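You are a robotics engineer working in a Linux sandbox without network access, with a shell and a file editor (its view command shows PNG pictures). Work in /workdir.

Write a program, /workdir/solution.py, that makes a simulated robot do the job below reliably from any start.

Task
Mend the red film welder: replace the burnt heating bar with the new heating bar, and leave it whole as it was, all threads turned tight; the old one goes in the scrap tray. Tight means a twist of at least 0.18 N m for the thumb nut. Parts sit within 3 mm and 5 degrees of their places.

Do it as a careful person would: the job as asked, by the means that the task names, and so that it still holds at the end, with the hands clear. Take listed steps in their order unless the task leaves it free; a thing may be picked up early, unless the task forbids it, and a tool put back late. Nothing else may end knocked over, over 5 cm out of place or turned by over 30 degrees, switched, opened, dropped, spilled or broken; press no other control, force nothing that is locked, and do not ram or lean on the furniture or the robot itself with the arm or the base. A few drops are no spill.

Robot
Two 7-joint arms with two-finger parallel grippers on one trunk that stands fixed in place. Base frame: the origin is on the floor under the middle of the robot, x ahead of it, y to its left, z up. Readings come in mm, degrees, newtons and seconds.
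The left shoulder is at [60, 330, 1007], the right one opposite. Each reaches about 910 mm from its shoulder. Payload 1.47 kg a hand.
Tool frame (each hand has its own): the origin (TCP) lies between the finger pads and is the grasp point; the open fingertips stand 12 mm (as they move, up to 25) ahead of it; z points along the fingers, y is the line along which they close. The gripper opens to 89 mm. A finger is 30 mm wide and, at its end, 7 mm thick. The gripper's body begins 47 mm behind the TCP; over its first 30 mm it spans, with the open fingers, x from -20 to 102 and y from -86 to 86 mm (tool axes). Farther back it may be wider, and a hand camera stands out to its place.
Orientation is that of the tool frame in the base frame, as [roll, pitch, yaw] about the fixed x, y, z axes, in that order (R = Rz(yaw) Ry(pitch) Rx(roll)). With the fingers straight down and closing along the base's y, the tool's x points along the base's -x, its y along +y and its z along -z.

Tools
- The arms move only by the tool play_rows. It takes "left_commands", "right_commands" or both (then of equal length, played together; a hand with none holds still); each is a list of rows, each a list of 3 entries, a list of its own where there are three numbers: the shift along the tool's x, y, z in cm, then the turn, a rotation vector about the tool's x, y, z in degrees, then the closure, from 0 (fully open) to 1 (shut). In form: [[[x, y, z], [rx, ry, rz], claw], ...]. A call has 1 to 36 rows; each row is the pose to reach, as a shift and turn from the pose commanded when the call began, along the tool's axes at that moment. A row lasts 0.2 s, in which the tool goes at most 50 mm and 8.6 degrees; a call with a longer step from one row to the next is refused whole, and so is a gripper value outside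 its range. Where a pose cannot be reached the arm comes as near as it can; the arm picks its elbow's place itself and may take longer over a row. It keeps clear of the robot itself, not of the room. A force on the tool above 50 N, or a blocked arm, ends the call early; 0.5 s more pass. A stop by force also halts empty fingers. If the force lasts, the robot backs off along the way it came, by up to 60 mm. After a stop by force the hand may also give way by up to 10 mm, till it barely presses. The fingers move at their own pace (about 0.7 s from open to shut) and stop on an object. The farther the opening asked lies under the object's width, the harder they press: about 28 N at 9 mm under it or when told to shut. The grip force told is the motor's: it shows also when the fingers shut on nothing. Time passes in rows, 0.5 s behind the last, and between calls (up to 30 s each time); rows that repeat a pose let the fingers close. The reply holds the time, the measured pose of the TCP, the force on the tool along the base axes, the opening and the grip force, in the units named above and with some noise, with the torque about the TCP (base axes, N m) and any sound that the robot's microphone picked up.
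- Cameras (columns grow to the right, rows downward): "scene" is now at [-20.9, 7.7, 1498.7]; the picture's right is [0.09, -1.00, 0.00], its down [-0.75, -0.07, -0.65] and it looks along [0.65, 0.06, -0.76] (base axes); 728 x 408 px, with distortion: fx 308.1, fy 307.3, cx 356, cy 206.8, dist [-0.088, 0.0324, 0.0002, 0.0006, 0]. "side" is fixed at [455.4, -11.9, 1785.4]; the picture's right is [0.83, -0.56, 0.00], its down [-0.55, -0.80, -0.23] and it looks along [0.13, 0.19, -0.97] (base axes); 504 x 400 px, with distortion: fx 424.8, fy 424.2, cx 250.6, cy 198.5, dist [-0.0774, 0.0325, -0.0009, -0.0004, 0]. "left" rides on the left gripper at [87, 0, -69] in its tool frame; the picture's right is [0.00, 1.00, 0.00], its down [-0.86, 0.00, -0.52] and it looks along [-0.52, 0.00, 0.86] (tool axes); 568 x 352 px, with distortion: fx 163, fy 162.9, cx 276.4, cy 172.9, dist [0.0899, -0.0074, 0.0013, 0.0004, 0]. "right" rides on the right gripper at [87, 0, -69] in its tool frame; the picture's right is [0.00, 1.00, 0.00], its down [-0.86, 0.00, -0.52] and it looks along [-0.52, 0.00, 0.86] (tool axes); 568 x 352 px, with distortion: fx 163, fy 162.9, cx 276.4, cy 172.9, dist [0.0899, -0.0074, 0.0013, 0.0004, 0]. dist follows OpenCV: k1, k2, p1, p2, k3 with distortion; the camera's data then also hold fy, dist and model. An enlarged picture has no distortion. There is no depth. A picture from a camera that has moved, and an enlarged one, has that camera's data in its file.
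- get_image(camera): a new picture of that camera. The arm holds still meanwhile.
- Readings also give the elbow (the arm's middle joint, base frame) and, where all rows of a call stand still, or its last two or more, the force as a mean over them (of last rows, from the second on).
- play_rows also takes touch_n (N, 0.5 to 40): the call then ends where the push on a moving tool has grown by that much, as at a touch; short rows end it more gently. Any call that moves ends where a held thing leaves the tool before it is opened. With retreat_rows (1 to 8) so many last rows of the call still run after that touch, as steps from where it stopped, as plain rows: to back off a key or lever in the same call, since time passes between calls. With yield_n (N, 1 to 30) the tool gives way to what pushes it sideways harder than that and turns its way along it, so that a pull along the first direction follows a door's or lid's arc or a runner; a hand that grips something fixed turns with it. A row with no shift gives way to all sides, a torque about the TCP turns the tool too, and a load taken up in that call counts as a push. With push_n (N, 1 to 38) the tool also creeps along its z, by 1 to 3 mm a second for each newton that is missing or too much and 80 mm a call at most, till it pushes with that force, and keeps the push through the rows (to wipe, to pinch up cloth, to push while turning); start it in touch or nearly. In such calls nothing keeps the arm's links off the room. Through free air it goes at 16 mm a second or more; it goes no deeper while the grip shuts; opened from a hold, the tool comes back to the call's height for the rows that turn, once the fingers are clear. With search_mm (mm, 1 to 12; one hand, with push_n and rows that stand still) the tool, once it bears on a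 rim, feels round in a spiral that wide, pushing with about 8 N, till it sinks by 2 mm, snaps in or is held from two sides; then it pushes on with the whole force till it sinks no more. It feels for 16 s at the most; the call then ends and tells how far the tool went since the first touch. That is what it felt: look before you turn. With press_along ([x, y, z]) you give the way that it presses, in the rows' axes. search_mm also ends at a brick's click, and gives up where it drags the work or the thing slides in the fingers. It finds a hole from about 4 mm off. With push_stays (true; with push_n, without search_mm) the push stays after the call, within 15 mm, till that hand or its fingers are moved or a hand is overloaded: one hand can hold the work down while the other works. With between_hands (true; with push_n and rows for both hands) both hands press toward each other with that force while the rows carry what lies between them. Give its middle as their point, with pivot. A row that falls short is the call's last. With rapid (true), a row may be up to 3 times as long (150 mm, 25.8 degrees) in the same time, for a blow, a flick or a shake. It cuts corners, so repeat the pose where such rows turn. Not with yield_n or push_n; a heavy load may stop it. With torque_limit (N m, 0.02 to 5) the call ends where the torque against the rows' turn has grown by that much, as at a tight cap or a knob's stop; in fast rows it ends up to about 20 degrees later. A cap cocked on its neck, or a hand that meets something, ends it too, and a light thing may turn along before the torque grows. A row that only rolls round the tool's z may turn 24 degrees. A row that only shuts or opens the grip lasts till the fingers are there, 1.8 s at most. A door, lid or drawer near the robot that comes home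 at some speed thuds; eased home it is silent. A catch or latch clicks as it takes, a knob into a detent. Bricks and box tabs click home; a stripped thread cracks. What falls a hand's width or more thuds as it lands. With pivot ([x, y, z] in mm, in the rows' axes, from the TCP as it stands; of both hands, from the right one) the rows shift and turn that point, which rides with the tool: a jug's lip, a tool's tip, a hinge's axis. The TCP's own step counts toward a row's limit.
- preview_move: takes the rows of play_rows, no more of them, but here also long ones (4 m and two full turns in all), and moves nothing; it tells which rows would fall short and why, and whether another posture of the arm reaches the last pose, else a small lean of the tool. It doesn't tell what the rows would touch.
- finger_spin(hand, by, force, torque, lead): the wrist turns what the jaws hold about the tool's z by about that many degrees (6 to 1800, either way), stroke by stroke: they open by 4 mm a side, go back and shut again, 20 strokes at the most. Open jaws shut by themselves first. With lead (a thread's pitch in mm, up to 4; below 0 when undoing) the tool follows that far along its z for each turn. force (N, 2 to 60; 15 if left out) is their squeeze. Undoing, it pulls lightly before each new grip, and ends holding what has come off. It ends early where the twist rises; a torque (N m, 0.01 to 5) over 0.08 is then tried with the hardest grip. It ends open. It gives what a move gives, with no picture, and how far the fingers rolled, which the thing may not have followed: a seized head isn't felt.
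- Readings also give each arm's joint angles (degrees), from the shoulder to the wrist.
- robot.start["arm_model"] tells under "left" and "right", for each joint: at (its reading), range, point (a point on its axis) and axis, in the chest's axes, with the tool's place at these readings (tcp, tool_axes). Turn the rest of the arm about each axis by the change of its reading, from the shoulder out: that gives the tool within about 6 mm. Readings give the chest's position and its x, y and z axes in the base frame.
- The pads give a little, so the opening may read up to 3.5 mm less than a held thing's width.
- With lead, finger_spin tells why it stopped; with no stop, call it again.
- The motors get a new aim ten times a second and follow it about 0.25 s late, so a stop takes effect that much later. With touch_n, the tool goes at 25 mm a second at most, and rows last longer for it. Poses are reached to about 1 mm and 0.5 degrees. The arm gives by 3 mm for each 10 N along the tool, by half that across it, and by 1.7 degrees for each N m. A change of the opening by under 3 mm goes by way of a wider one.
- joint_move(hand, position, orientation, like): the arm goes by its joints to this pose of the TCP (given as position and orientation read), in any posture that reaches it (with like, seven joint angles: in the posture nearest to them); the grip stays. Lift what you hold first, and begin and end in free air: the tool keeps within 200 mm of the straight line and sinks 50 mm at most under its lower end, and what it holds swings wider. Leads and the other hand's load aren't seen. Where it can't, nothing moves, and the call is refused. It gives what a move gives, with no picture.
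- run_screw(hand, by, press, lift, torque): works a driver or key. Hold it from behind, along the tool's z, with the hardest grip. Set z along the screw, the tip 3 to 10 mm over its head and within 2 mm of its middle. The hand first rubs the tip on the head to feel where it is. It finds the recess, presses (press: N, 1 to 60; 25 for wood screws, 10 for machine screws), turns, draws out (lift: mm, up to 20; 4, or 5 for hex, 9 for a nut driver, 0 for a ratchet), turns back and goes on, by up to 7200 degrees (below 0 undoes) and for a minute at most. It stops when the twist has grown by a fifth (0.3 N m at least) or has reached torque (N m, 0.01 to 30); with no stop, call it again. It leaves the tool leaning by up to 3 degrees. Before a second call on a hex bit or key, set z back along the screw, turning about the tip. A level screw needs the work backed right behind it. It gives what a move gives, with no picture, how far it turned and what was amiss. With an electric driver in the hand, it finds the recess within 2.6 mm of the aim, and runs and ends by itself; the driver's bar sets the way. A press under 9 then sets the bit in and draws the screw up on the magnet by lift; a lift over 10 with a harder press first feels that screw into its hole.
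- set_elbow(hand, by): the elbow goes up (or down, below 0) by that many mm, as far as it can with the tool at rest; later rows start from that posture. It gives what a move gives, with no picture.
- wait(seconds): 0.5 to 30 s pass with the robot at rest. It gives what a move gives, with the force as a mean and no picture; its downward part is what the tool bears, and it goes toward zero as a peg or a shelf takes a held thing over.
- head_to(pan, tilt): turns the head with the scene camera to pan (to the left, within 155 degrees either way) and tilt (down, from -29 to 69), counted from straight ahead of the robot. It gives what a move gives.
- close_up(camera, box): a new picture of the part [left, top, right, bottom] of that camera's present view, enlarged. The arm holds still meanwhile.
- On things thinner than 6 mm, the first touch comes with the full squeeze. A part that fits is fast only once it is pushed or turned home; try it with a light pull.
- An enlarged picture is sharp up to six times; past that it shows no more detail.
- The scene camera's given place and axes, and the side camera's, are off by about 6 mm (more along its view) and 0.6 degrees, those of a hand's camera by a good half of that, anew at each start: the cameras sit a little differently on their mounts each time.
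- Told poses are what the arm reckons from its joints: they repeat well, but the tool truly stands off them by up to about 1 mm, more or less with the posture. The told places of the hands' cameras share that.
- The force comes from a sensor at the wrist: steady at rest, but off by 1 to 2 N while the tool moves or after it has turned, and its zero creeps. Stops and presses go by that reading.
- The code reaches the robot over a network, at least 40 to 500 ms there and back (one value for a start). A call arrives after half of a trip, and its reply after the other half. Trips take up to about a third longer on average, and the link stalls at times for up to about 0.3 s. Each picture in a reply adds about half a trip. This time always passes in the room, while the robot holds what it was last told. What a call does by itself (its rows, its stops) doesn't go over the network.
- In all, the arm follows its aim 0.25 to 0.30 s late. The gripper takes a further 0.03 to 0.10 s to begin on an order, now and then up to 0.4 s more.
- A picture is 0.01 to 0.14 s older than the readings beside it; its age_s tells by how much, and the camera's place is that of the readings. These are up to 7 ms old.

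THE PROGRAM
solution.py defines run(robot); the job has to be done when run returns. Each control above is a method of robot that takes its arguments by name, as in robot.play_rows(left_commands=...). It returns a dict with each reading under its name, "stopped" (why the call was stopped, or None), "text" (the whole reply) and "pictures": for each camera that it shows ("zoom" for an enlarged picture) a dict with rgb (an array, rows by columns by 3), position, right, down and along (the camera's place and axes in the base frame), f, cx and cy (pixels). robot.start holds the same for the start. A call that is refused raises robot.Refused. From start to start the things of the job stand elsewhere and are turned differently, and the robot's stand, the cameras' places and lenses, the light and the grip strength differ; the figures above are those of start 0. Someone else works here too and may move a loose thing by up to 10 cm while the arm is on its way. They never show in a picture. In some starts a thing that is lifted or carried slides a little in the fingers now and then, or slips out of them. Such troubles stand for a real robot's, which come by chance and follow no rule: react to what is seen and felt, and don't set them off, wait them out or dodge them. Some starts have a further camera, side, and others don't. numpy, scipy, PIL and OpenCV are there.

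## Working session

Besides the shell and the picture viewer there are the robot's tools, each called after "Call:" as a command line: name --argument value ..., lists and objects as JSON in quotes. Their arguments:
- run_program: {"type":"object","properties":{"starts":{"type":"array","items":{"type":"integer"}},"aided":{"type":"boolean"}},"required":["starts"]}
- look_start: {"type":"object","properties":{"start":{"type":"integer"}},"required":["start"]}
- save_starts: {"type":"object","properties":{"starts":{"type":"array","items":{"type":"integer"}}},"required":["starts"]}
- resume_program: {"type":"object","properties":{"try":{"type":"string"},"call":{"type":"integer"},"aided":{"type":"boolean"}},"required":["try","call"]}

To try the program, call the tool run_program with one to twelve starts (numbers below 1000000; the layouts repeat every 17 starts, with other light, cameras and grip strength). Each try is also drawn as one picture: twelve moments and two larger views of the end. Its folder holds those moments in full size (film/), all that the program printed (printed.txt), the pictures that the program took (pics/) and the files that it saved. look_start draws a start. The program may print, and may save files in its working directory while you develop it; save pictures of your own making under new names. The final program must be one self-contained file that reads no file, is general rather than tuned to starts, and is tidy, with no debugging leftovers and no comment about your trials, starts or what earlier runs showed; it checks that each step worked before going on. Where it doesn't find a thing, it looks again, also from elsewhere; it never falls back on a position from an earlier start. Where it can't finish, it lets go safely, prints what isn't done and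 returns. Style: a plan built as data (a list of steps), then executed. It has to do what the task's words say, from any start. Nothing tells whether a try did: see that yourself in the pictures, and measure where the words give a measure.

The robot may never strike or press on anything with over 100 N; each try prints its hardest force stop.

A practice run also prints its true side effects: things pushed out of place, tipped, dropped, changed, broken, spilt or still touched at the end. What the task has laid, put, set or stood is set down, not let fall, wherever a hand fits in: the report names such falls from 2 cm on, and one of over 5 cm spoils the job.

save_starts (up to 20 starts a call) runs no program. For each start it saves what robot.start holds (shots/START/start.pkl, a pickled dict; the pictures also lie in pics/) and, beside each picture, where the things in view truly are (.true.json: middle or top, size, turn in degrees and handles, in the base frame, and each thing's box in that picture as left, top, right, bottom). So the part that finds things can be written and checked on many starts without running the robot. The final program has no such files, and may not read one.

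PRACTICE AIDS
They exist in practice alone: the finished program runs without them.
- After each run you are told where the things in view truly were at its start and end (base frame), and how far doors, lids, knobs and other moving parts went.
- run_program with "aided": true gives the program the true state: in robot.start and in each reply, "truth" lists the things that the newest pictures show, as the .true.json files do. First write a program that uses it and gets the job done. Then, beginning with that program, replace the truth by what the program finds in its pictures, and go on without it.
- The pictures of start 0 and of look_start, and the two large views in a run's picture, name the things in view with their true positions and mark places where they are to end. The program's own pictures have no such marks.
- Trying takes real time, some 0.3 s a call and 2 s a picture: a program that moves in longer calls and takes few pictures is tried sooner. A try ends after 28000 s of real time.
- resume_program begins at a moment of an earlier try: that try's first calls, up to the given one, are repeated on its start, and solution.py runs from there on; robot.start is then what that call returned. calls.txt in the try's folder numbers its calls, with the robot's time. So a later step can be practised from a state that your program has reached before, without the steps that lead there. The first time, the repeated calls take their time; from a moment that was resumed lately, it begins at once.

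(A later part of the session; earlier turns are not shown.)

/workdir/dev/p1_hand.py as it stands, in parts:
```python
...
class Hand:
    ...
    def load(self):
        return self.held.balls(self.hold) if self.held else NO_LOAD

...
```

```bash
cd /workdir; cat dev/p1_hand.py
```

```text
# ---------------------------------------------------------------- the arms

FULL_GAP = 89.0
TIP = 25.0
FINGER_HALF_WIDTH = 15.0
NO_LOAD = np.zeros((0, 4))
ROWS_PER_CALL = 36
WRIST_TURN = 140.0
FAR = 60.0


def closure(gap):
    return float(np.clip(1 - gap / FULL_GAP, 0, 1))


class Hand:
    """One arm: its readings, its reach, its bulk and its moves."""

    def __init__(self, robot, name):
        self.robot, self.name = robot, name
        self.side = 1 if name == 'left' else -1
        self._measure_links(robot.start)
        turned = self.side * robot.start[name + '_joint angles'][6]
        self.pose = np.array([0, 0, 0, turned + self.azimuth(robot.start[name + '_position']), 0, 0])
        self.mounts, self.offset = [], np.zeros(3)
        self.read(robot.start)
        self.aim = self.pose.copy()
        self.opening = self.gap
        self.rest = np.array([300.0, 480.0 * self.side, 1060.0, -90.0 * self.side, 0.0, 0.0])
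        self.held, self.hold, self.rest_joints = None, None, None
        self.lens = robot.get_image(camera=name)['pictures'][name]
        self.learn_mount(View(self.lens))
        self.camera_fix, self.calibrated = np.zeros(6), False

    def _measure_links(self, start):
        model = start['arm_model'][self.name]
        points, tool_z = np.array(model['point']), np.array(model['tool_axes'][2])
        self.shoulder = np.array(start['chest position']) + points[1] @ np.array(start['chest axes'])
        self.upper_arm = np.linalg.norm(points[3] - points[1])
        self.forearm = np.linalg.norm(points[5] - points[3])
        wrist = points[5] - np.array(model['tcp'])
        self.wrist_back = -wrist @ tool_z
        self.wrist_aside = np.linalg.norm(wrist + self.wrist_back * tool_z)

    def azimuth(self, places):
        out = np.asarray(places)[..., :2] - self.shoulder[:2]
        return np.degrees(np.arctan2(out[..., 1], out[..., 0]))

    def read(self, reply):
        name = self.name
        axes = Rotation.from_euler('xyz', reply[name + '_orientation'], degrees=True).as_matrix()
        self.told = Fit(np.array(reply[name + '_position']), axes)
        self.pose = pose_from(self.told.position + self.offset, axes, self.pose[3])
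        self.gap, self.reply = reply[name + '_finger_gap'], reply

    @property
    def frame(self):
        return frame_of(self.pose)

    @property
    def twist(self):
        """The torque on the tool about the upright, counterclockwise."""
        return self.reply[self.name + '_ft_torque'][2]

    @property
    def load(self):
        return self.held.balls(self.hold) if self.held else NO_LOAD

    def poses_for(self, holds, fits):
        """The poses that bring a thing, which lies at a hold in the tool's frame, to a fit; for many of either."""
        axes = np.array([fit.axes for fit in fits]) @ np.array([hold.axes.T for hold in holds])
        offsets = axes @ np.array([hold.position for hold in holds])[..., None]
        positions = np.array([fit.position for fit in fits]) - offsets[..., 0]
        return pose_from(positions, axes, self.azimuth(positions))

    # The hand's camera.

    def learn_mount(self, view):
        """The told places of tool and camera differ by the camera's place on the hand and by a small steady offset."""
        self.mounts.append((self.told.axes, view.told_position - self.told.position, self.told.axes.T @ view.told_axes))
        tools, aparts, turns = zip(*self.mounts)
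        rows = np.vstack([np.hstack([tool, np.eye(3)]) for tool in tools] + [0.2 * np.eye(6)[3:]])
        best = np.linalg.lstsq(rows, np.append(aparts, np.zeros(3)), rcond=None)[0]
        self.aim[:3] += best[3:] - self.offset
        self.eye, self.offset = Fit(best[:3], Rotation.from_matrix(turns).mean().as_matrix()), best[3:]

    def view_from(self, frame):
        """The geometry of a picture taken with the tool in this frame."""
        eye = self.eye.on(frame)
        return View({**self.lens, 'position': eye.position, **dict(zip(('right', 'down', 'along'), eye.axes.T))})

    def mask(self, view, frame, gap, load=True):
        for piece in hand_hulls(gap):
            view.hide(frame.place(piece))
        if load and self.held:
            view.hide(self.held.box.on(self.hold.on(frame)).corners(1.08))
        return view

    def look(self, points=None, at_load=False):
        """A picture; with points, a close-up of them. The arm creeps after a move, so its pose is taken anew."""
        if points is None:
            picture = self.robot.get_image(camera=self.name)['pictures'][self.name]
        else:
            box = self.view_from(self.frame).box_round(points)
            picture = self.robot.close_up(camera=self.name, box=box)['pictures']['zoom']
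        view = View(picture, self.camera_fix)
        self.learn_mount(view)
        frame = ORIGIN.within(self.eye).on(Fit(view.told_position, view.told_axes))
        self.pose = pose_from(frame.position, frame.axes, self.pose[3])
        return self.mask(view, frame, self.gap, not at_load)

    def sees(self, poses, points, gap):
        """At which of the poses the camera has all the points in view, past the fingers and their load."""
        view = self.mask(self.view_from(ORIGIN), ORIGIN, gap)
        view.free = cv2.erode(view.free, np.ones((9, 9)))
        pixels = view.project(np.einsum('nmi,nij->nmj', points - poses[:, None, :3], axes_of(poses)))
        inside = np.all(np.abs(pixels - view.middle) < view.middle * [0.75, 0.85], axis=-1)
        return np.all(inside & view.shows(pixels), axis=1)

    # What the arm can reach and what room it takes.

    def wrists(self, poses):
        along = axes_of(poses)[:, :, 2]
        flange = poses[:, :3] - self.wrist_back * along
        inward = self.shoulder - flange
        inward -= along * np.sum(inward * along, axis=1, keepdims=True)
        return flange + self.wrist_aside * inward / np.linalg.norm(inward, axis=1, keepdims=True)

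    def spare_reach(self, poses):
        """How many mm are left to the stretched arm; below 0 where a pose is out of range."""
        poses = np.atleast_2d(poses)
        spare = self.upper_arm + self.forearm - np.linalg.norm(self.wrists(poses) - self.shoulder, axis=1)
        out = np.linalg.norm(poses[:, :2] - self.shoulder[:2], axis=1)
        cramped = (np.abs(poses[:, 3] - self.azimuth(poses)) > WRIST_TURN) | (out < 240) | (poses[:, 0] < 200)
        return np.where(cramped, -100.0, spare)

    @staticmethod
    def finger_balls(gap):
        y = gap / 2
        return np.array([(x, s * (y + out), z, radius) for s in (-1, 1) for x, out, z, radius in (
            (-10, 4, TIP - 5, 5), (0, 4, TIP - 5, 5), (10, 4, TIP - 5, 5), (-8, 8, 4, 9), (8, 8, 4, 9),
            (0, 14, -18, 17), (0, 28, -45, 18))])

    BODY_BALLS = np.array([(0, -32, -72, 30), (0, 32, -72, 30), (0, 0, -72, 28), (0, -22, -110, 42),
                           (0, 22, -110, 42), (0, 0, -160, 48), (0, 0, -205, 52), (0, 0, -250, 56),
                           (87, 0, -72, 24), (65, 0, -112, 18)], float)
    # From the wrist toward the elbow, from there outward, and the radius.
    ARM_BALLS = np.array([(0, 0, 56), (0, 52, 56), (70, 45, 54), (140, 25, 56), (210, 0, 64)], float)

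    @staticmethod
    def corners(poses, gap):
        """The points (pose, point, xyz) of fingertips, body and camera that may be the first to meet a floor."""
        tips = [(x, gap / 2 + 7, TIP) for x in (-FINGER_HALF_WIDTH, FINGER_HALF_WIDTH)]
        local = [(x, side * y, z) for side in (-1, 1) for x, y, z in tips + [(-30, 70, -45), (112, 25, -55)]]
        return poses[:, None, :3] + np.einsum('nij,mj->nmi', axes_of(poses), local)

    def balls(self, poses, gap, load):
        """Centres (pose, ball, xyz) and radii of balls that stand for hand, load, wrist and forearm."""
        local, axes = np.vstack([self.finger_balls(gap), self.BODY_BALLS, load]), axes_of(poses)
        centres = poses[:, None, :3] + np.einsum('nij,mj->nmi', axes, local[:, :3])
        wrists = self.wrists(poses)
        inward = self.shoulder - wrists
        span = np.linalg.norm(inward, axis=1, keepdims=True)
        cosine = np.clip((self.forearm ** 2 + span ** 2 - self.upper_arm ** 2) / (2 * self.forearm * span), -1, 1)
        to_elbow = cosine * inward / span + 0.7 * np.sqrt(1 - cosine ** 2) * UP
        outward = self.side * np.cross(axes[:, :, 2], to_elbow)
        outward /= np.linalg.norm(outward, axis=1, keepdims=True) + 1e-6
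        arm = wrists[:, None] + self.ARM_BALLS[:, :2] @ np.stack([to_elbow, outward], axis=1)
        return np.concatenate([centres, arm], axis=1), np.append(local[:, 3], self.ARM_BALLS[:, 2])

    def clearance(self, poses, boxes, gap=None, load=None):
        poses = np.atleast_2d(poses)
        centres, radii = self.balls(poses, self.gap if gap is None else gap, self.load if load is None else load)
        room = np.full(len(poses), FAR)
        for box in boxes:
            low = (centres[..., 2] - radii).min(axis=0, initial=np.inf) < box.top + FAR
            if low.any():
                room = np.minimum(room, (box.distance(centres[:, low]) - radii[low]).min(axis=1))
        return room

    # Moves.

    def rows(self, poses, gaps):
        start = axes_of(self.aim)
        turns = Rotation.from_matrix(start.T @ axes_of(poses)).as_rotvec(degrees=True)
        shifts = (np.array(poses)[:, :3] - self.aim[:3]) @ start / 10
        return [[shift.tolist(), turn.tolist(), closure(gap)] for shift, turn, gap in zip(shifts, turns, gaps)]

    def took(self, reply, poses, gaps):
        """Take in the reply to some rows, and keep track of the pose that is now commanded."""
        path = np.array([self.aim] + list(poses))
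        turned = self.side * reply[self.name + '_joint angles'][6] + self.azimuth(reply[self.name + '_position'])
        self.pose[3] = np.clip(turned, path[:, 3].min(), path[:, 3].max()) if reply['stopped'] else path[-1, 3]
        self.read(reply)
        self.opening = gaps[-1]
        error = np.abs(self.pose - path[-1])
        self.aim = self.pose.copy() if reply['stopped'] or error.max() > 4 else path[-1].copy()
        return reply['stopped']

    def play(self, poses, gaps=None, **options):
        """Run through the poses, one a row. Returns why the move was stopped, if it was."""
        gaps = [self.opening] * len(poses) if gaps is None else gaps
        for first in range(0, len(poses), ROWS_PER_CALL):
            part = poses[first:first + ROWS_PER_CALL], gaps[first:first + ROWS_PER_CALL]
            reply = self.robot.play_rows(**{self.name + '_commands': self.rows(*part)}, **options)
            if self.took(reply, *part):
                return reply['stopped']
        return None

    def move(self, *waypoints, gap=None, step=45.0, turn=8.3, rest=0, **options):
        poses, last = [], self.aim
        for waypoint in waypoints:
            poses += between(last, waypoint, step, turn)
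            last = waypoint
        poses += [last] * rest
        return self.play(poses, [self.opening if gap is None else gap] * len(poses), **options)

    def set_gap(self, gap, rest=1):
        return self.move(self.aim, gap=gap, rest=rest)

    def glide(self, *waypoints, **options):
        """A move through free air. Where it ends tells more closely which pose is commanded."""
        stopped = self.move(*waypoints, rest=1, **options)
        self.aim = (self.aim + self.pose) / 2
        return stopped

    def settle(self, target, within=0.5):
        """In free air: aim anew until place and heading are those of the target."""
        for _ in range(3):
            if max(flat_distance(self.pose, target), abs(self.pose[3] - target[3])) > within:
                self.glide(target)

    def unwind(self):
        """At the rest pose: bring the joints back to the posture that they first had there."""
        joints = self.reply[self.name + '_joint angles']
        self.rest_joints = self.rest_joints or joints
        if np.abs(np.subtract(joints, self.rest_joints))[[1, 4, 5]].max() > 35:
            reply = self.robot.joint_move(hand=self.name, position=self.rest[:3].tolist(),
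                                          orientation=[180.0, 0.0, self.rest[3]], like=self.rest_joints)
            self.took(reply, [self.rest], [self.opening])
            self.aim = self.pose.copy()

    def press(self, poses, **options):
        """Run through the poses while pressing down lightly."""
        self.play(poses, push_n=4.0, press_along=(-UP @ axes_of(self.aim)).tolist(), **options)
        self.aim = self.pose.copy()

    def route(self, goal, boxes, height, gap, ground):
        """Waypoints to the goal: straight, or else at the travel height and round whatever stands up that high."""
        def free(start, end):
            poses = np.array([start] + between(start, end, 12, 6))
            spare, clear = self.spare_reach(poses), self.clearance(poses, boxes, gap)
            return (spare.min() >= min(4, spare[0] - 1, spare[-1] - 1)
                    and clear.min() >= min(22, clear[0] - 2, clear[-1] - 2))

        if free(self.aim, goal):
            return [goal]
        first, last = (at_height(pose, max(pose[2], height)) for pose in (self.aim, goal))
        way, rest = [first], [last] if free(first, last) else self.detour(first, last, boxes, gap, ground)
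        while rest:
            farthest = next((k for k in range(len(rest) - 1, 0, -1) if free(way[-1], rest[k])), 0)
            way, rest = way + [rest[farthest]], rest[farthest + 1:]
        way = [self.aim] + way + [goal]
        return [end for start, end in zip(way, way[1:]) if np.abs(end - start).max() > 0.01]

    def lattice(self, first, last, count):
        """Poses (along, lean, x, y) beside the line between two. A hand with a load may lean toward its shoulder."""
        line, hinge = np.array([first] + between(first, last, 20, 10)), unit(bearing(last - first))
        hinge *= math.copysign(1, np.cross(hinge, UP) @ (self.shoulder - first[:3]))
        leans = Rotation.from_rotvec(np.outer([0, 13, 26] if self.held else [0], hinge), degrees=True).as_matrix()
        lines = np.stack([pose_from(line[:, :3], lean @ axes_of(line), line[:, 3]) for lean in leans], axis=1)
        aside = np.moveaxis(np.mgrid[-count:count + 1, -count:count + 1], 0, -1) * 22.0
        return lines[:, :, None, None] + np.pad(aside, ((0, 0), (0, 0), (0, 4)))

    def detour(self, first, last, boxes, gap, ground):
        """The cheapest chain of poses through a lattice. A load is kept over the ground as far as can be."""
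        lattice = self.lattice(first, last, 12 if self.held else 22)
        poses, cells = lattice.reshape(-1, 6), np.arange(lattice[..., 0].size).reshape(lattice.shape[:4])
        start, end = cells[[0, -1], 0, cells.shape[2] // 2, cells.shape[3] // 2]
        spare, room = self.spare_reach(poses), np.zeros(len(poses))
        slant = np.abs(poses[:, 4:]).max(axis=1)
        usable = (spare >= min(4, spare[start], spare[end])) & (slant <= max(45, slant[start], slant[end]))
        room[usable] = self.clearance(poses[usable], [box for box in boxes if box.top > first[2] - 150], gap)
        usable &= room >= min(12, room[start], room[end])
        toll = 1 + np.maximum(0, 45 - room) / 6 + np.maximum(0, 25 - room) / 2
        toll += np.maximum(0, ground.distance(poses[:, :3]) + 45) / 4 * bool(self.held)
        padded = np.pad(cells, 1, mode='edge')
        nearby = np.lib.stride_tricks.sliding_window_view(padded, (3, 3, 3, 3)).reshape(len(poses), -1)
        froms, tos = np.nonzero(usable[:, None] & usable[nearby])
        froms, tos = np.divmod(np.unique(froms * len(poses) + nearby[froms, tos]), len(poses))
        costs = (np.linalg.norm(poses[tos] - poses[froms], axis=1) + 1) * toll[tos]
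        graph = sparse.csr_matrix((costs, (froms, tos)), shape=(len(poses), len(poses)))
        came_from, chain = csgraph.dijkstra(graph, indices=start, return_predecessors=True)[1], [end]
        while came_from[chain[0]] != start:
            if came_from[chain[0]] < 0:
                raise Trouble(f'the {self.name} hand has no free way')
            chain.insert(0, came_from[chain[0]])
        return list(poses[chain])
```

```bash
cd /workdir; grep -n " J \[" runs/035_start103/trace.txt | awk '{print}' | sed 's/  */ /g; s/ F \[.*\] T \[[^]]*\]//' | grep " l n" | cut -c1-170 | awk 'NR%3==1' | head -50; ./py <<'E'
import pickle
s=pickle.load(open('shots/0/start.pkl','rb'))
print([j['range'] for j in s['arm_model']['left']['joints']] if 'joints' in s['arm_model']['left'] else s['arm_model']['left'].keys())
E
```

```text
4: 2.3 c3 l n7 [299.1, 480.9, 1059.3] [179.8, -0.3, -89.6] g88.9/0 J [20, -50, -33, 134, -24, 91, -93]
34: 21.5 c17 l n5 [674.1, 77.3, 888.9] [179.9, 0.1, -85.7] g70.0/0 J [22, 44, 1, 67, -1, 70, -63]
43: 27.4 c23 l n5 [589.9, -4.5, 878.6] [-179.7, 0.0, 34.8] g70.0/0 J [45, 36, -18, 82, 11, 64, 60]
151: 175.3 c83 l n10 [631.8, 60.1, 866.1] [179.8, 0.2, -145.3] g59.8/0 J [164, -59, -112, 78, -55, 78, -93]
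159: 180.2 c87 l n2 [631.2, 60.3, 826.3] [-179.8, -0.2, -142.4] g27.3/28 J [164, -62, -114, 80, -57, 74, -89]
163: 189.8 c90 l n12 [629.8, 59.2, 828.1] [179.8, 0.4, 37.9] g27.3/28 J [170, -53, -128, 82, -43, 66, 86]
166: 202.1 c93 l n11 [631.0, 60.1, 828.9] [180.0, -0.2, -142.5] g27.3/28 J [162, -68, -106, 79, -65, 80, -87]
169: 212.1 c96 l n12 [630.2, 59.6, 829.8] [179.9, 0.4, 37.7] g27.3/28 J [169, -54, -126, 81, -44, 68, 86]
172: 222.3 c99 l n11 [631.2, 60.0, 830.6] [-179.9, -0.4, -142.5] g27.3/28 J [162, -68, -105, 79, -65, 80, -87]
175: 232.8 c102 l n12 [630.2, 59.4, 830.8] [179.8, 0.3, 37.6] g27.3/28 J [168, -55, -124, 81, -46, 69, 87]
178: 243.4 c105 l n11 [631.5, 60.2, 831.4] [-179.8, -0.3, -142.2] g27.3/28 J [161, -69, -104, 79, -66, 80, -86]
181: 253.4 c108 l n12 [629.9, 59.2, 832.5] [179.8, 0.1, 37.8] g27.3/28 J [168, -55, -123, 81, -47, 69, 88]
184: 264.1 c111 l n11 [631.7, 60.3, 833.1] [-179.8, -0.3, -142.2] g27.3/28 J [162, -68, -104, 79, -66, 81, -86]
190: 270.8 c114 l n8 [631.6, 59.9, 867.5] [179.9, 0.3, 37.6] g27.3/28 J [168, -53, -121, 79, -45, 73, 86]
201: 284.4 c118 l n1 [538.8, 83.7, 797.3] [-179.8, -0.2, -163.8] g27.3/28 J [146, -70, -99, 106, -72, 76, -95]
207: 290.1 c121 l n2 [538.8, 83.6, 767.3] [-179.8, -0.2, -163.8] g40.2/0 J [147, -72, -102, 106, -75, 74, -95]
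222: 296.0 c126 l n2 [615.7, -28.3, 864.9] [-179.9, 0.2, -100.2] g42.3/0 J [175, -76, -92, 66, -77, 94, -39]
225: 299.7 c129 l n2 [618.1, -30.4, 840.8] [-179.8, 0.1, -97.9] g42.3/0 J [176, -80, -91, 66, -81, 93, -36]
228: 303.4 c132 l n2 [618.4, -30.4, 841.5] [-179.8, 0.0, -97.9] g42.0/0 J [176, -80, -91, 66, -81, 93, -36]
242: 307.8 c135 l n2 [618.7, -29.8, 853.4] [-179.7, -0.5, -97.4] g59.8/0 J [175, -79, -90, 66, -80, 94, -36]
251: 311.6 c140 l n2 [619.6, -30.0, 840.1] [-179.8, -0.5, -96.9] g42.0/0 J [175, -80, -91, 66, -81, 93, -35]
254: 314.9 c143 l n2 [620.2, -29.6, 840.3] [-179.8, 0.0, -96.8] g0.0/22 J [176, -82, -89, 66, -83, 94, -35]
262: 318.3 c146 l n3 [620.7, -27.9, 855.4] [-179.6, -0.1, -96.9] g41.6/0 J [175, -78, -93, 66, -78, 92, -36]
277: 323.6 c151 l n8 {'touch_n': 6.0} [620.6, -30.3, 840.8] [-179.6, -0.1, -96.9] g41.6/0 J [176, -82, -88, 66, -83, 94, -35]
280: 326.2 c154 l n2 [620.5, -30.1, 840.5] [-179.6, -0.1, -96.4] g41.6/0 J [176, -82, -89, 66, -83, 94, -35]
283: 330.0 c157 l n1 [620.5, -30.6, 843.1] [-179.5, -0.3, -96.4] g42.3/0 J [175, -80, -90, 66, -82, 93, -35]
303: 335.7 c162 l n2 [620.5, -29.3, 853.8] [-179.5, -0.8, -96.4] g42.3/0 J [175, -80, -90, 66, -81, 94, -35]
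306: 338.9 c165 l n2 [621.2, -29.1, 840.2] [180.0, -0.4, -96.4] g42.3/0 J [176, -81, -90, 65, -81, 93, -35]
309: 342.6 c168 l n2 [620.5, -29.5, 840.3] [-179.6, -0.3, -96.5] g41.6/0 J [175, -80, -91, 66, -81, 93, -35]
323: 347.1 c171 l n2 [620.6, -29.5, 853.1] [-179.6, -0.4, -96.5] g59.5/0 J [175, -78, -92, 66, -78, 92, -36]
332: 351.1 c176 l n2 [620.3, -30.0, 840.0] [-179.7, -0.3, -96.5] g41.6/0 J [175, -80, -92, 66, -80, 92, -35]
335: 354.2 c179 l n2 [619.2, -30.1, 840.2] [-179.6, -0.3, -97.0] g0.0/16 J [175, -80, -92, 67, -80, 92, -35]
343: 357.7 c182 l n3 [620.2, -28.9, 852.7] [-179.6, -0.3, -96.5] g42.3/0 J [175, -78, -93, 66, -78, 92, -36]
358: 364.0 c187 l n8 {'touch_n': 6.0} [620.6, -30.2, 836.0] [-179.6, -0.3, -96.5] g42.3/0 J [175, -80, -92, 66, -80, 92, -35]
361: 366.7 c190 l n2 [619.6, -30.2, 835.3] [179.9, -0.4, -97.0] g42.3/0 J [176, -80, -92, 66, -80, 92, -36]
364: 370.5 c193 l n1 [619.7, -30.4, 838.6] [179.9, -0.5, -97.0] g41.6/0 J [175, -81, -90, 66, -82, 93, -36]
dict_keys(['at', 'range', 'point', 'axis', 'slides', 'tcp', 'tool_axes'])
```

```bash
cd /workdir; sed -n 28,152p runs/035_start103/trace.txt | sed 's/  */ /g; s/ F \[.*\] T \[[^]]*\]//' | grep -v "find \[\|sightings\|camera\|sight_welder" | cut -c1-190; ./py <<'E'
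import pickle
s=pickle.load(open('shots/0/start.pkl','rb'))
m=s['arm_model']['left']
for k in m: print(k, m[k])
print(s['arm_model']['right']['range'])
E
```

```text
 19.4 c15 l n8 [631.0, 56.8, 869.3] [-179.9, 0.2, -135.5] g70.0/0 J [18, 37, 10, 81, -7, 62, -106]
 21.5 c17 l n5 [674.1, 77.3, 888.9] [179.9, 0.1, -85.7] g70.0/0 J [22, 44, 1, 67, -1, 70, -63]
 23.6 c19 l n4 [620.9, 42.5, 869.3] [179.9, 0.1, -45.5] g70.0/0 J [32, 37, -7, 82, 5, 62, -21]
 25.3 c21 l n3 [545.6, 22.3, 934.0] [179.8, -0.3, -25.4] g70.0/0 J [41, 22, -10, 95, 4, 64, 4]
 27.4 c23 l n5 [589.9, -4.5, 878.6] [-179.7, 0.0, 34.8] g70.0/0 J [45, 36, -18, 82, 11, 64, 60]
 30.2 c25 l n7 [608.3, 42.3, 893.5] [179.9, 0.2, 104.6] g70.0/0 J [51, 36, -32, 84, 20, 65, 120]
 30.2 > correct_survey [Fit([618.11 -33.93 0. ] y-97.0 t0.0 s0.00/0.00)]
 30.2 < plan_fetch [new heating bar, [left, right], [[Fit([618.11 -33.93 792. ] y-97.0 t0.0 s0.00/0.00), 0.00], [Fit([618.11 -33.93 792. ] y83.0 t0.0 s0.00/0.00), 150.00]]] -> Carry(inf None
 30.2 < plan_fetch [burnt heating bar, [left, right], options] -> Carry(inf None hold None to None ) 
 30.2 STEP 2 call 27
 30.2 > lay_aside [outer thumb nut]
 30.2 > unscrew [outer thumb nut]
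 30.2 > grip_on_stud [outer thumb nut, 1]
 30.2 < plan_strokes [outer thumb nut, [left, right]] -> [right, 0, -115, 155] 
 30.2 > calibrate [right, outer thumb nut]
 30.2 > refind_welder [right]
 53.5 c28 l n14 [300.0, 479.5, 1059.8] [-179.8, 0.1, -90.0] g70.0/0 J [50, -69, -41, 131, -40, 107, -72]
 57.0 c29 r n10 [578.8, -49.6, 934.9] [179.9, 0.1, 28.5] g88.9/0 J [48, 26, -24, 89, 12, 67, -7]
 57.0 #19 find_welder [., [618.11 -33.93 0. ], 150, -97.02] -> Fit([617.73 -31.76 0. ] y-97.3 t0.0 s0.89/0.88) 
 60.4 c33 r n8 [608.2, -128.0, 869.0] [-179.9, 0.0, 130.0] g70.0/0 J [28, 28, -9, 96, 5, 56, -113]
 63.3 c35 r n5 [623.0, -200.9, 878.3] [-179.9, 0.1, 80.5] g70.0/0 J [28, 27, -18, 98, 9, 57, -74]
 65.3 c37 r n5 [605.8, -128.7, 868.6] [-179.8, 0.0, 20.0] g70.0/0 J [43, 30, -27, 97, 16, 57, -10]
 67.1 c39 r n3 [575.1, -216.4, 933.5] [-180.0, -0.2, 20.1] g70.0/0 J [41, 14, -32, 107, 9, 61, -14]
 69.3 c41 r n5 [573.1, -35.2, 889.3] [-179.9, 0.1, -39.8] g70.0/0 J [56, 31, -33, 93, 19, 62, 58]
 71.7 c44 r n5 [607.8, -129.5, 869.3] [-180.0, 0.0, -89.8] g70.0/0 J [56, 35, -44, 96, 27, 60, 93]
 71.7 > correct_survey [Fit([618.28 -35.23 0. ] y-97.1 t0.0 s0.00/0.00)]
 71.7 < plan_strokes [outer thumb nut, [right]] -> [right, 0, -115, 155] 
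 71.7 > locate_welder [right, [outer thumb nut], [ 606.57 -129.51 866.8 -99.86 0. 0. ]]
 73.7 c47 r n2 [607.8, -128.7, 867.0] [180.0, 0.0, -99.8] g59.8/0 J [57, 36, -45, 96, 28, 60, 102]
 73.7 > take [right, outer thumb nut, [ 606.57 -129.79 826.8 -112.01 0. 0. ], 42.00]
 75.0 c49 r n2 [606.8, -129.2, 867.2] [180.0, 0.1, -111.9] g42.0/0 J [58, 36, -47, 96, 30, 61, 113]
 77.5 c50 r n9 {'touch_n': 6.0} [607.8, -130.2, 826.7] [180.0, 0.0, -111.8] g42.0/0 J [58, 40, -46, 98, 34, 57, 111]
 78.6 c51 r n2 [607.8, -130.0, 826.9] [180.0, 0.1, -111.8] g42.0/0 J [58, 40, -46, 98, 34, 57, 111]
 80.0 c52 r n2 [607.1, -129.5, 827.0] [179.9, 0.0, -111.7] g26.9/28 J [58, 40, -46, 98, 34, 57, 111]
 80.0 < grip_on_stud -> [right, 0, -115, 155] cpu 4.8
 83.4 c53 r n14 [607.1, -129.0, 827.8] [179.8, 0.2, 128.1] g26.9/28 J [21, 30, -1, 100, 1, 50, -108]
 87.6 c54 r n14 [607.3, -128.9, 827.7] [180.0, -0.1, -112.2] g26.9/28 J [57, 40, -45, 98, 33, 57, 112]
 91.2 c55 r n14 [607.2, -129.5, 828.2] [179.9, 0.2, 127.9] g26.9/28 J [22, 30, -2, 99, 1, 50, -108]
 95.7 c56 r n14 [607.1, -129.1, 827.9] [-179.8, -0.2, -112.2] g26.9/28 J [58, 40, -46, 98, 34, 57, 112]
 99.1 c57 r n14 [607.1, -129.4, 828.6] [179.8, 0.1, 128.1] g26.9/28 J [22, 30, -2, 99, 1, 50, -109]
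 103.3 c58 r n14 [606.9, -128.9, 829.0] [-179.7, -0.2, -111.8] g26.9/28 J [58, 40, -46, 98, 33, 57, 112]
 106.8 c59 r n14 [607.4, -129.7, 829.7] [179.9, 0.0, 128.0] g26.9/28 J [21, 30, -1, 99, 1, 50, -108]
 111.2 c60 r n14 [607.1, -129.0, 829.9] [-179.9, 0.1, -111.9] g26.9/28 J [57, 40, -46, 98, 33, 57, 112]
 114.6 c61 r n14 [607.1, -129.5, 830.5] [179.8, 0.1, 128.1] g26.9/28 J [21, 30, -1, 99, 0, 50, -108]
 119.0 c62 r n14 [607.1, -129.0, 830.2] [-180.0, -0.1, -112.0] g26.9/28 J [57, 40, -45, 98, 32, 57, 112]
 122.5 c63 r n14 [607.1, -129.4, 830.9] [-180.0, 0.3, 127.8] g26.9/28 J [21, 30, -1, 99, 0, 51, -108]
 127.3 c64 r n14 [607.0, -129.1, 830.9] [-179.9, 0.0, -112.2] g26.9/28 J [57, 39, -45, 98, 32, 57, 112]
 130.7 c65 r n14 [606.8, -129.3, 831.7] [179.9, 0.1, 127.9] g26.9/28 J [21, 30, -1, 99, 0, 51, -108]
 135.1 c66 r n14 [606.8, -129.2, 832.1] [180.0, -0.2, -111.9] g27.3/28 J [57, 39, -45, 98, 32, 57, 112]
 138.5 c67 r n14 [606.9, -129.2, 832.6] [179.9, 0.0, 128.1] g27.3/28 J [21, 30, -1, 99, 1, 51, -108]
 142.7 c68 r n14 [606.8, -129.5, 832.0] [-180.0, 0.0, -112.2] g26.9/27 J [58, 40, -46, 98, 33, 57, 112]
 146.2 c69 r n14 [606.6, -129.2, 832.8] [179.9, 0.1, 128.2] g27.3/28 J [21, 30, -1, 99, 1, 51, -109]
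 150.4 c70 r n14 [606.9, -129.4, 833.3] [-180.0, -0.1, -112.1] g26.9/28 J [57, 39, -46, 97, 33, 57, 112]
 153.9 c71 r n14 [606.5, -129.1, 833.4] [-179.9, 0.3, 128.0] g26.9/28 J [22, 30, -2, 99, 1, 51, -108]
 153.9 > holds_fast [right]
 155.3 c72 r n4 [606.8, -129.2, 835.4] [-180.0, 0.3, 127.9] g26.9/28 J [22, 30, -2, 99, 1, 51, -108]
 155.3 < holds_fast -> False 
 155.3 > lift [right, outer thumb nut, Fit([-0. 0. 12.8] y15.0 t180.0 s0.00/0.00)]
 157.6 c73 r n8 [606.9, -128.9, 867.3] [-180.0, 0.3, 127.9] g26.9/28 J [22, 27, -2, 97, 1, 55, -108]
 158.4 c74 r n1 [606.7, -129.2, 875.4] [-180.0, 0.3, 127.9] g26.9/28 J [22, 26, -2, 97, 1, 56, -108]
 158.4 > fetch [outer thumb nut, .]
 158.4 < fetch -> right 
 158.4 > set_down [right, options]
 158.4 > place_for [right, options]
 158.4 < place_for -> [[539.73 3.57 766.8 166.24 -0. 0. ], Fit([539.73 3.57 754. ] y151.2 t0.0 s0.00/0.00)] 
 160.9 c75 r n8 [540.4, 3.7, 805.9] [-179.9, 0.2, 166.1] g26.9/27 J [29, 33, 7, 99, -5, 48, -128]
 160.9 > measure_held [right]
 160.9 HELD outer change [ 0.1 0. -0.9] t0.0 err None tilt 0.2/None
 162.7 c77 r n1 [540.8, 3.9, 797.9] [-179.8, 0.2, 166.1] g26.9/27 J [29, 34, 6, 99, -5, 47, -128]
 162.7 > lower [right, [539.79 3.57 767.65 166.24 -0. 0. ]]
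 164.5 c78 r n6 {'touch_n': 5.0} [540.3, 4.2, 771.7] [-179.9, 0.2, 166.1] g26.9/28 J [29, 37, 6, 100, -6, 44, -127]
 167.0 c79 r n9 {'touch_n': 3.0} [540.4, 4.0, 767.7] [-179.9, 0.2, 166.1] g26.9/28 STOP stopped in row 9 (right hand): the force on the tool changed by as muc J [29, 37, 6, 100, -6, 44, -127
 167.0 < lower -> 0.05 
 167.0 > release [right, Fit([539.75 3.61 754. ] y151.1 t0.0 s0.00/0.00)]
 168.2 c80 r n2 [540.4, 4.0, 767.7] [-179.8, 0.2, 166.1] g40.2/0 J [29, 37, 6, 100, -6, 44, -127]
 169.4 c81 r n3 [540.1, 4.0, 807.4] [-179.9, 0.2, 166.1] g40.2/0 J [28, 33, 7, 99, -6, 48, -128]
 169.4 STEP 3 call 81
 169.4 > lay_aside [thumb nut at the hinge]
 169.4 > unscrew [thumb nut at the hinge]
 169.4 > grip_on_stud [thumb nut at the hinge, 1]
 169.4 < plan_strokes [thumb nut at the hinge, [left, right]] -> [left, 0, -160, 50] 
 169.4 > locate_welder [left, [thumb nut at the hinge], [ 629.98 58.76 866.8 -145.45 0. 0. ]]
 172.6 c82 r n11 [301.8, -479.9, 1060.5] [-179.9, 0.1, 90.1] g40.2/0 J [-6, -41, -18, 134, -12, 85, -109]
 175.3 c83 l n10 [631.8, 60.1, 866.1] [179.8, 0.2, -145.3] g59.8/0 J [164, -59, -112, 78, -55, 78, -93]
at [73.08, -21.48, -60.82, 113.44, -19.1, 78.21, -161.86]
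range [[-175.0, 175.0], [-116.0, 118.0], [-175.0, 175.0], [-3.0, 181.0], [-175.0, 175.0], [-95.0, 178.0], [-175.0, 175.0]]
point [[60.0, 330.0, 0.0], [60.0, 330.0, 0.0], [28.8, 432.6, 272.7], [79.6, 423.2, 282.0], [420.3, 338.3, 283.0], [420.3, 338.3, 283.0], [492.4, 314.8, 185.9]]
axis [[0.0, 0.0, -1.0], [0.9567, 0.2911, 0.0], [0.1066, -0.3503, -0.9306], [0.2299, 0.9192, -0.3197], [-0.9299, 0.3043, 0.2064], [0.3111, 0.9504, 0.0006], [0.0019, -0.0012, 1.0]]
slides [False, False, False, False, False, False, False]
tcp [492.1, 315.0, 36.1]
tool_axes [[-1.0, -0.0002, 0.0019], [-0.0002, 1.0, 0.0012], [-0.0019, 0.0012, -1.0]]
[[-175.0, 175.0], [-116.0, 118.0], [-175.0, 175.0], [-3.0, 181.0], [-175.0, 175.0], [-95.0, 178.0], [-175.0, 175.0]]
```

```bash
cd /workdir; n=$(grep -n "blocked" runs/035_start102/trace.txt | head -1 | cut -d: -f1); sed -n $((n-22)),$((n+40))p runs/035_start102/trace.txt | sed 's/  */ /g; s/ F \[.*\] T \[[^]]*\]//' | grep -v "find \[\|sightings\|camera\|sight_welder" | cut -c1-200
```

```text
 507.9 > measure_lying [left, thumb nut at the hinge, 12]
 507.9 < measure_lying -> Fit([529.48 33.04 754. ] y-150.2 t0.0 s0.00/0.00) 
 507.9 < locate_part -> True 
 507.9 > take [left, thumb nut at the hinge, [ 529.48 33.04 766.8 -165.19 -0. 0. ], 44]
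 509.8 c223 l n2 [529.6, 32.7, 806.6] [-179.8, 0.0, -165.0] g44.1/0 J [153, -86, -87, 101, -85, 92, -90]
 512.2 c224 l n8 {'touch_n': 6.0} [529.3, 32.2, 766.4] [-179.8, 0.0, -165.0] g44.1/0 J [153, -88, -91, 102, -88, 89, -90]
 513.5 c225 l n2 [529.1, 31.6, 766.5] [179.8, 0.0, -165.1] g26.7/28 J [153, -88, -91, 102, -88, 89, -90]
 513.5 > lift [left, thumb nut at the hinge, Fit([-0. 0. 12.8] y15.0 t180.0 s0.00/0.00)]
 516.0 c226 l n8 [529.3, 32.5, 798.7] [179.8, 0.0, -165.1] g26.7/28 J [153, -86, -87, 101, -86, 92, -90]
 516.9 c227 l n1 [529.0, 32.4, 807.2] [179.8, 0.0, -165.0] g26.7/27 J [153, -85, -87, 101, -85, 93, -90]
 516.9 < pick -> True 
 516.9 < fetch -> left 
 516.9 > locate_welder [left, [thumb nut at the hinge], [615.91 127.66 855.8 -74.88 0. 0. ]]
 520.5 c228 l n14 [615.7, 126.3, 880.5] [180.0, 0.0, -75.1] g26.7/28 J [148, -78, -84, 88, -78, 96, -18]
 520.5 > measure_held [left]
 520.5 HELD thumb change [-0.2 0.4 1.2] t0.0 err None tilt 0.1/None
 523.3 c231 l n2 [616.5, 128.3, 868.7] [-179.6, 0.4, -75.3] g26.7/28 STOP stopped in row 2 (left hand): the arm was blocked (forearm on somethin stops so far: 1 J [148, -78, -85, 89, -78, 95, -18]
 523.3 ! fit_on_studs the left hand was stopped: stopped in row 2 (left hand): the arm was blocked (forearm on something outside); the commanded pose is now the measured one
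 523.3 ! screw_on the left hand was stopped: stopped in row 2 (left hand): the arm was blocked (forearm on something outside); the commanded pose is now the measured one
 523.3 > recover []
 524.9 c232 r n2 [301.2, -481.7, 1059.2] [-179.8, -0.1, 90.1] g36.9/0 stops so far: 1 J [9, -45, -28, 134, -19, 88, -100]
 524.9 STEP 8 call 232
 524.9 > screw_on [thumb nut at the hinge]
 524.9 > fit_on_studs [thumb nut at the hinge]
 524.9 > fetch [thumb nut at the hinge, .]
 524.9 < fetch -> left 
 524.9 > locate_welder [left, [thumb nut at the hinge], [615.45 129.05 854.59 -74.88 0. 0. ]]
 526.1 c233 l n2 [615.6, 128.8, 879.6] [179.9, -0.2, -74.7] g26.7/27 stops so far: 1 J [148, -77, -85, 89, -77, 96, -17]
 526.1 > measure_held [left]
 526.1 HELD thumb change [ 0. -0. -0.] t0.0 err None tilt 0.1/None
 528.9 c236 l n2 [621.3, 127.4, 869.3] [-178.4, -1.0, -74.5] g26.7/28 hardest press of base, trunk or arm so far: 49 N stops so far: 1 J [147, -78, -86, 90, -79, 93, -17]
 539.9 c237 l n28 [301.1, 479.9, 1056.1] [178.0, 0.6, -90.3] g26.7/28 hardest press of base, trunk or arm so far: 49 N stops so far: 1 J [70, -84, -40, 128, -49, 124, -57]
 542.2 JOINT_MOVE left [300.3, 480.0, 1059.6] [-180.0, 0.0, -90.0] None [2.2, -43.2, -23.1, 134.6, -15.7, 86.3, -104.1]
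 542.2 ! fit_on_studs the left arm falls short
 542.2 ! screw_on the left arm falls short
 542.2 > recover []
 542.2 STEP 8 call 238
 542.2 > screw_on [thumb nut at the hinge]
 542.2 > fit_on_studs [thumb nut at the hinge]
 542.2 > fetch [thumb nut at the hinge, .]
 542.2 < fetch -> left 
 542.2 > locate_welder [left, [thumb nut at the hinge], [615.56 128.82 854.64 -74.88 0. 0. ]]
 551.5 c239 l n29 [614.5, 128.6, 879.8] [-179.9, 0.0, -75.0] g26.7/28 hardest press of base, trunk or arm so far: 49 N stops so far: 1 J [37, 29, -21, 94, 12, 59, -62]
 553.8 c241 l n5 [630.7, 140.9, 879.5] [-180.0, 0.1, -49.8] g26.7/28 hardest press of base, trunk or arm so far: 49 N stops so far: 1 J [39, 32, -26, 90, 16, 61, -41]
 553.8 > measure_held [left]
```

```bash
cd /workdir; awk '/STEP 6/{on=1} on' runs/035_start105/trace.txt | sed 's/  */ /g; s/ F \[.*\] T \[[^]]*\]//; s/ t0.0 s0.00\/0.00//g' | grep -v "find \[\|sightings\|camera\|sight_welder" | cut -c1-210 | head -90; grep -n "STEP" runs/035_start105/trace.txt
```

```text
 443.4 STEP 6 call 174
 443.4 > fit_bar [new heating bar]
 443.4 > fit_on_studs [new heating bar]
 443.4 > fetch [new heating bar, .]
 443.4 < plan_fetch [new heating bar, [left, right], [[Fit([725.92 155.21 792. ] y-79.5), 0.00], [Fit([725.92 155.21 792. ] y100.5), 150.00]]] -> Carry(155 right hold Fit([ 0. 0. 17.8] y180.0 t180.0 s0.00/0.00)
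 443.4 > pick [right, new heating bar, Fit([ 0. 0. 17.8] y180.0 t180.0 s0.00/0.00)]
 443.4 > calibrate [right, new heating bar]
 443.4 > locate_part [right, new heating bar, [ 673.24 -201.87 848. 11.8 0. 0. ], 20]
 451.4 c175 l n7 [300.2, 481.1, 1058.6] [-179.9, 0.1, -90.1] g88.7/0 J [45, -66, -41, 132, -38, 104, -76]
 454.1 c176 r n9 [672.6, -201.4, 846.8] [179.9, 0.1, 11.6] g59.8/0 J [21, 38, -12, 85, 9, 59, -5]
 454.1 > measure_lying [right, new heating bar, 20]
 454.1 < measure_lying -> Fit([ 726.11 -193.86 758. ] y-88.9) 
 454.1 < locate_part -> True 
 457.3 c179 r n8 [728.4, -288.2, 812.2] [-180.0, -0.1, 113.7] g70.0/0 J [0, 50, 6, 70, -5, 61, -108]
 459.5 c181 r n5 [711.9, -378.2, 823.0] [179.8, -0.1, 64.0] g70.0/0 J [-2, 45, -4, 76, 3, 59, -70]
 461.6 c183 r n5 [726.8, -285.6, 812.3] [-179.9, 0.1, 3.7] g70.0/0 J [12, 50, -13, 70, 12, 62, -6]
 463.4 c185 r n3 [669.1, -360.7, 879.1] [-179.9, 0.0, 3.7] g70.0/0 J [11, 33, -18, 88, 11, 61, -13]
 465.8 c187 r n5 [719.1, -188.3, 832.3] [179.8, 0.1, -56.4] g70.0/0 J [26, 52, -23, 66, 20, 67, 59]
 468.1 c189 r n5 [724.6, -286.7, 813.2] [180.0, 0.0, -106.4] g70.0/0 J [23, 53, -32, 70, 28, 64, 96]
 468.1 < pick -> False cpu 2.1
 468.1 < plan_fetch [new heating bar, [left, right], [[Fit([725.92 155.21 792. ] y-79.5), 0.00], [Fit([725.92 155.21 792. ] y100.5), 150.00]]] -> Carry(140 right hold Fit([ 0. 0. 17.8] y180.0 t180.0 s0.00/0.00)
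 468.1 > pick [right, new heating bar, Fit([ 0. 0. 17.8] y180.0 t180.0 s0.00/0.00)]
 468.1 > locate_part [right, new heating bar, [ 721.86 -192.63 815.8 91.26 0. 0. ]]
 478.5 c192 r n14 [721.8, -192.6, 815.2] [179.8, 0.2, 91.3] g59.8/0 J [10, 51, 3, 67, -3, 62, -78]
 478.5 > measure_lying [right, new heating bar, 12]
 478.5 < measure_lying -> Fit([ 721.63 -193.07 758. ] y-88.7) 
 478.5 < locate_part -> True 
 478.5 > take [right, new heating bar, [ 721.63 -193.07 775.8 91.3 -0. 0. ], 34]
 480.4 c195 r n2 [721.7, -192.5, 815.2] [179.8, 0.2, 91.2] g34.0/0 J [10, 51, 3, 67, -3, 62, -78]
 482.7 c196 r n8 {'touch_n': 6.0} [722.0, -191.9, 776.4] [180.0, -0.3, 91.2] g34.0/0 J [10, 54, 3, 68, -3, 58, -78]
 484.0 c197 r n2 [721.9, -192.1, 775.9] [180.0, -0.3, 91.2] g18.0/28 J [10, 54, 3, 68, -3, 58, -78]
 484.0 > lift [right, new heating bar, Fit([ 0. 0. 17.8] y180.0 t180.0 s0.00/0.00)]
 486.4 c198 r n8 [722.1, -192.2, 808.5] [180.0, -0.3, 91.2] g18.0/28 J [10, 51, 3, 67, -3, 62, -78]
 487.3 c199 r n1 [721.7, -192.2, 815.7] [180.0, -0.3, 91.2] g18.0/28 J [10, 51, 3, 67, -3, 62, -78]
 487.3 < pick -> True 
 487.3 > set_down [right, options]
 487.3 > place_for [right, options]
 487.3 < place_for -> [[ 675.99 -173.29 775.8 90.87 -0. 0. ], Fit([ 675.99 -173.29 758. ] y-89.1)] 
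 489.1 c200 r n3 [675.6, -172.8, 815.8] [-179.6, -0.2, 90.7] g18.0/28 J [11, 42, 4, 83, -3, 56, -75]
 489.1 > measure_held [right]
 489.1 HELD new change [ 0.1 -0.2 -0.1] t0.3 err None tilt 0.4/None
 492.2 c203 r n1 [676.4, -172.3, 806.7] [179.8, -0.3, 91.2] g18.0/28 J [11, 42, 4, 83, -3, 54, -75]
 492.2 > lower [right, [ 676.16 -173.26 775.86 90.97 0.3 -0. ]]
 494.2 c204 r n6 {'touch_n': 5.0} [676.4, -172.4, 779.9] [179.9, -0.3, 91.2] g18.0/28 J [11, 45, 4, 84, -3, 51, -75]
 496.8 c205 r n9 {'touch_n': 3.0} [676.5, -172.3, 775.8] [179.9, -0.3, 91.2] g18.0/28 STOP stopped in row 9 (right hand): the force on the tool changed by as muc J [11, 45, 4, 84, -3, 51, -75]
 496.8 < lower -> -0.04 
 496.8 > release [right, Fit([ 676.08 -173.07 758. ] y-88.9)]
 498.1 c206 r n2 [676.5, -172.3, 775.8] [179.9, -0.3, 91.2] g29.9/0 J [11, 45, 4, 84, -3, 51, -75]
 499.4 c207 r n3 [676.7, -172.2, 816.0] [179.8, -0.3, 91.2] g29.9/0 J [11, 42, 4, 83, -3, 55, -75]
 499.4 < plan_fetch [new heating bar, [left, right], [[Fit([725.92 155.21 792. ] y-79.5), 0.00], [Fit([725.92 155.21 792. ] y100.5), 150.00]]] -> Carry(78 left hold Fit([-6.92 -0.84 21.4 ] y-0.0 t149.5 s0.00/0.
 499.4 > pick [left, new heating bar, Fit([-6.92 -0.84 21.4 ] y-0.0 t149.5 s0.00/0.00)]
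 499.4 > locate_part [left, new heating bar, [ 672.85 -168.43 819.79 -92.36 29.82 6.92]]
 504.3 c208 r n10 [300.4, -479.0, 1060.6] [179.9, 0.0, 89.8] g29.9/0 J [-11, -40, -14, 135, -9, 84, -111]
 509.3 c209 l n14 [672.0, -167.1, 818.1] [-173.3, -29.7, -92.4] g59.8/0 J [38, 64, -6, 52, 37, 47, -76]
 509.3 > measure_lying [left, new heating bar, 12]
 513.6 c212 l n14 [298.8, 479.6, 1059.4] [-180.0, -0.1, -90.0] g59.8/0 J [13, -47, -29, 134, -21, 89, -98]
 516.3 c213 r n9 [642.1, -179.7, 963.9] [-179.8, 0.2, 14.3] g88.7/0 J [4, 27, 14, 82, -6, 72, 4]
 516.3 #42 search_part [., new heating bar, [ 676.08 -173.07 758. ], 200, 750.00] -> [Fit([571.96 -72.15 750.61] y-176.6 t0.0 s0.47/0.92), Fit([ 675.73 -184.5 750.27] y91.8 t0.0 s0.43/1.00), Fit([ 675.53 -169.2
 516.3 #43 search_part [., new heating bar, [ 676.08 -173.07 758. ], 200, 773.00] -> [Fit([ 679.61 -164.92 775.12] y91.2 t0.0 s0.56/1.00), Fit([ 679.71 -177.53 774.48] y91.2 t0.0 s0.54/1.00), Fit([ 679.97 -178.
 516.3 #44 search_part [., new heating bar, [ 676.08 -173.07 758. ], 200, 798.00] -> [Fit([ 480.48 -220.18 796.93] y-113.2 t0.0 s0.49/1.00), Fit([ 682.64 -142.81 796.79] y91.2 t0.0 s0.44/1.00), Fit([ 683.31 -15
 516.3 > measure_anew [right, new heating bar, Fit([ 679.61 -164.92 775.12] y91.2)]
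 516.3 > measure_in_space [right, new heating bar, Fit([ 679.61 -164.92 775.12] y91.2)]
 527.2 c215 r n3 [675.9, -227.8, 879.8] [-179.9, -0.1, 15.0] g88.7/0 J [0, 35, 12, 83, -8, 62, -1]
 528.8 c217 r n3 [616.6, -180.7, 880.0] [179.7, 0.0, 15.0] g88.7/0 J [4, 26, 13, 98, -7, 57, 5]
 530.4 c219 r n3 [645.3, -111.2, 879.4] [179.8, 0.1, 14.9] g88.7/0 J [10, 35, 14, 83, -9, 63, 11]
 530.4 #45 search_pose Fit([ 676.53 -172.46 758.01] y91.2 t1.9 s0.81/0.62) cpu 4.9
 530.4 < measure_in_space -> Fit([ 676.53 -172.46 758.01] y91.2 t1.9 s0.81/0.62) cpu 5.0
 530.4 < measure_anew -> True cpu 5.0
 530.4 FOUND new heating bar bench [ 676.5 -172.5 754. ] y-89 t0 true None
 530.4 < locate_part -> False cpu 14.5
 530.4 < pick -> False cpu 14.5
 530.4 < plan_fetch [new heating bar, [left, right], [[Fit([725.92 155.21 792. ] y-79.5), 0.00], [Fit([725.92 155.21 792. ] y100.5), 150.00]]] -> Carry(78 left hold Fit([-6.92 -0.84 21.4 ] y-0.0 t149.5 s0.00/0.
 530.4 > pick [left, new heating bar, Fit([-6.92 -0.84 21.4 ] y-0.0 t149.5 s0.00/0.00)]
 530.4 > locate_part [left, new heating bar, [ 673.31 -167.82 819.79 -92.28 29.82 6.92]]
 540.4 c221 r n10 [300.0, -479.1, 1059.8] [-180.0, -0.3, 90.0] g88.7/0 J [-11, -40, -14, 135, -9, 85, -112]
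 544.1 c222 l n14 [673.5, -166.6, 819.2] [-173.3, -29.9, -92.2] g59.8/0 J [38, 64, -7, 51, 37, 48, -76]
 544.1 > measure_lying [left, new heating bar, 12]
 549.2 c225 l n14 [300.3, 479.8, 1060.7] [-179.8, 0.1, -90.0] g59.8/0 J [14, -47, -30, 134, -22, 89, -97]
 551.9 c226 r n9 [643.8, -179.9, 964.6] [-180.0, 0.1, 14.4] g88.7/0 J [3, 27, 15, 82, -7, 72, 4]
 551.9 #48 search_part [., new heating bar, [ 676.53 -172.46 758. ], 200, 750.00] -> [Fit([571.88 -72.4 750.1 ] y-175.6 t0.0 s0.49/0.93), Fit([ 673.86 -160.82 750.12] y91.1 t0.0 s0.45/1.00), Fit([ 675.33 -169.0
 551.9 #49 search_part [., new heating bar, [ 676.53 -172.46 758. ], 200, 773.00] -> [Fit([ 679.4 -165.24 774.73] y91.2 t0.0 s0.57/1.00), Fit([ 678.95 -151.8 774.18] y91.1 t0.0 s0.53/1.00), Fit([ 679.7 -178.72 
 551.9 #50 search_part [., new heating bar, [ 676.53 -172.46 758. ], 200, 798.00] -> [Fit([ 604.81 -300.5 797.56] y-154.4 t0.0 s0.50/0.88), Fit([ 683.12 -155.64 796.53] y90.8 t0.0 s0.45/1.00), Fit([ 682.93 -155
 551.9 > measure_anew [right, new heating bar, Fit([ 679.4 -165.24 774.73] y91.2)]
 551.9 > measure_in_space [right, new heating bar, Fit([ 679.4 -165.24 774.73] y91.2)]
 562.4 c228 r n3 [675.2, -228.2, 878.8] [-180.0, 0.1, 14.8] g88.7/0 J [0, 35, 13, 83, -8, 62, 0]
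 564.0 c230 r n3 [617.5, -181.8, 879.9] [179.9, 0.0, 14.8] g88.7/0 J [2, 26, 15, 98, -8, 57, 5]
 565.6 c232 r n3 [644.6, -111.8, 879.7] [-180.0, 0.1, 14.8] g88.7/0 J [9, 35, 15, 83, -10, 63, 11]
 565.6 #51 search_pose Fit([ 676.58 -172.57 758.17] y91.1 t0.3 s0.81/0.62) cpu 7.0
 565.6 < measure_in_space -> Fit([ 676.58 -172.57 758.17] y91.1 t0.3 s0.81/0.62) cpu 7.1
 565.6 < measure_anew -> True cpu 7.1
1:    0.0 STEP 0 call 2
19:    6.3 STEP 1 call 10
53:   35.5 STEP 2 call 27
141:  257.7 STEP 3 call 91
211:  378.5 STEP 4 call 135
247:  403.7 STEP 5 call 151
297:  443.4 STEP 6 call 174
521:  729.1 STEP 6 call 285
731: 1054.1 STEP 6 call 389
960: 1443.9 STEP 6 call 506
1172: 1835.9 STEP 6 call 610
1383: 2123.8 STEP 6 call 714
```

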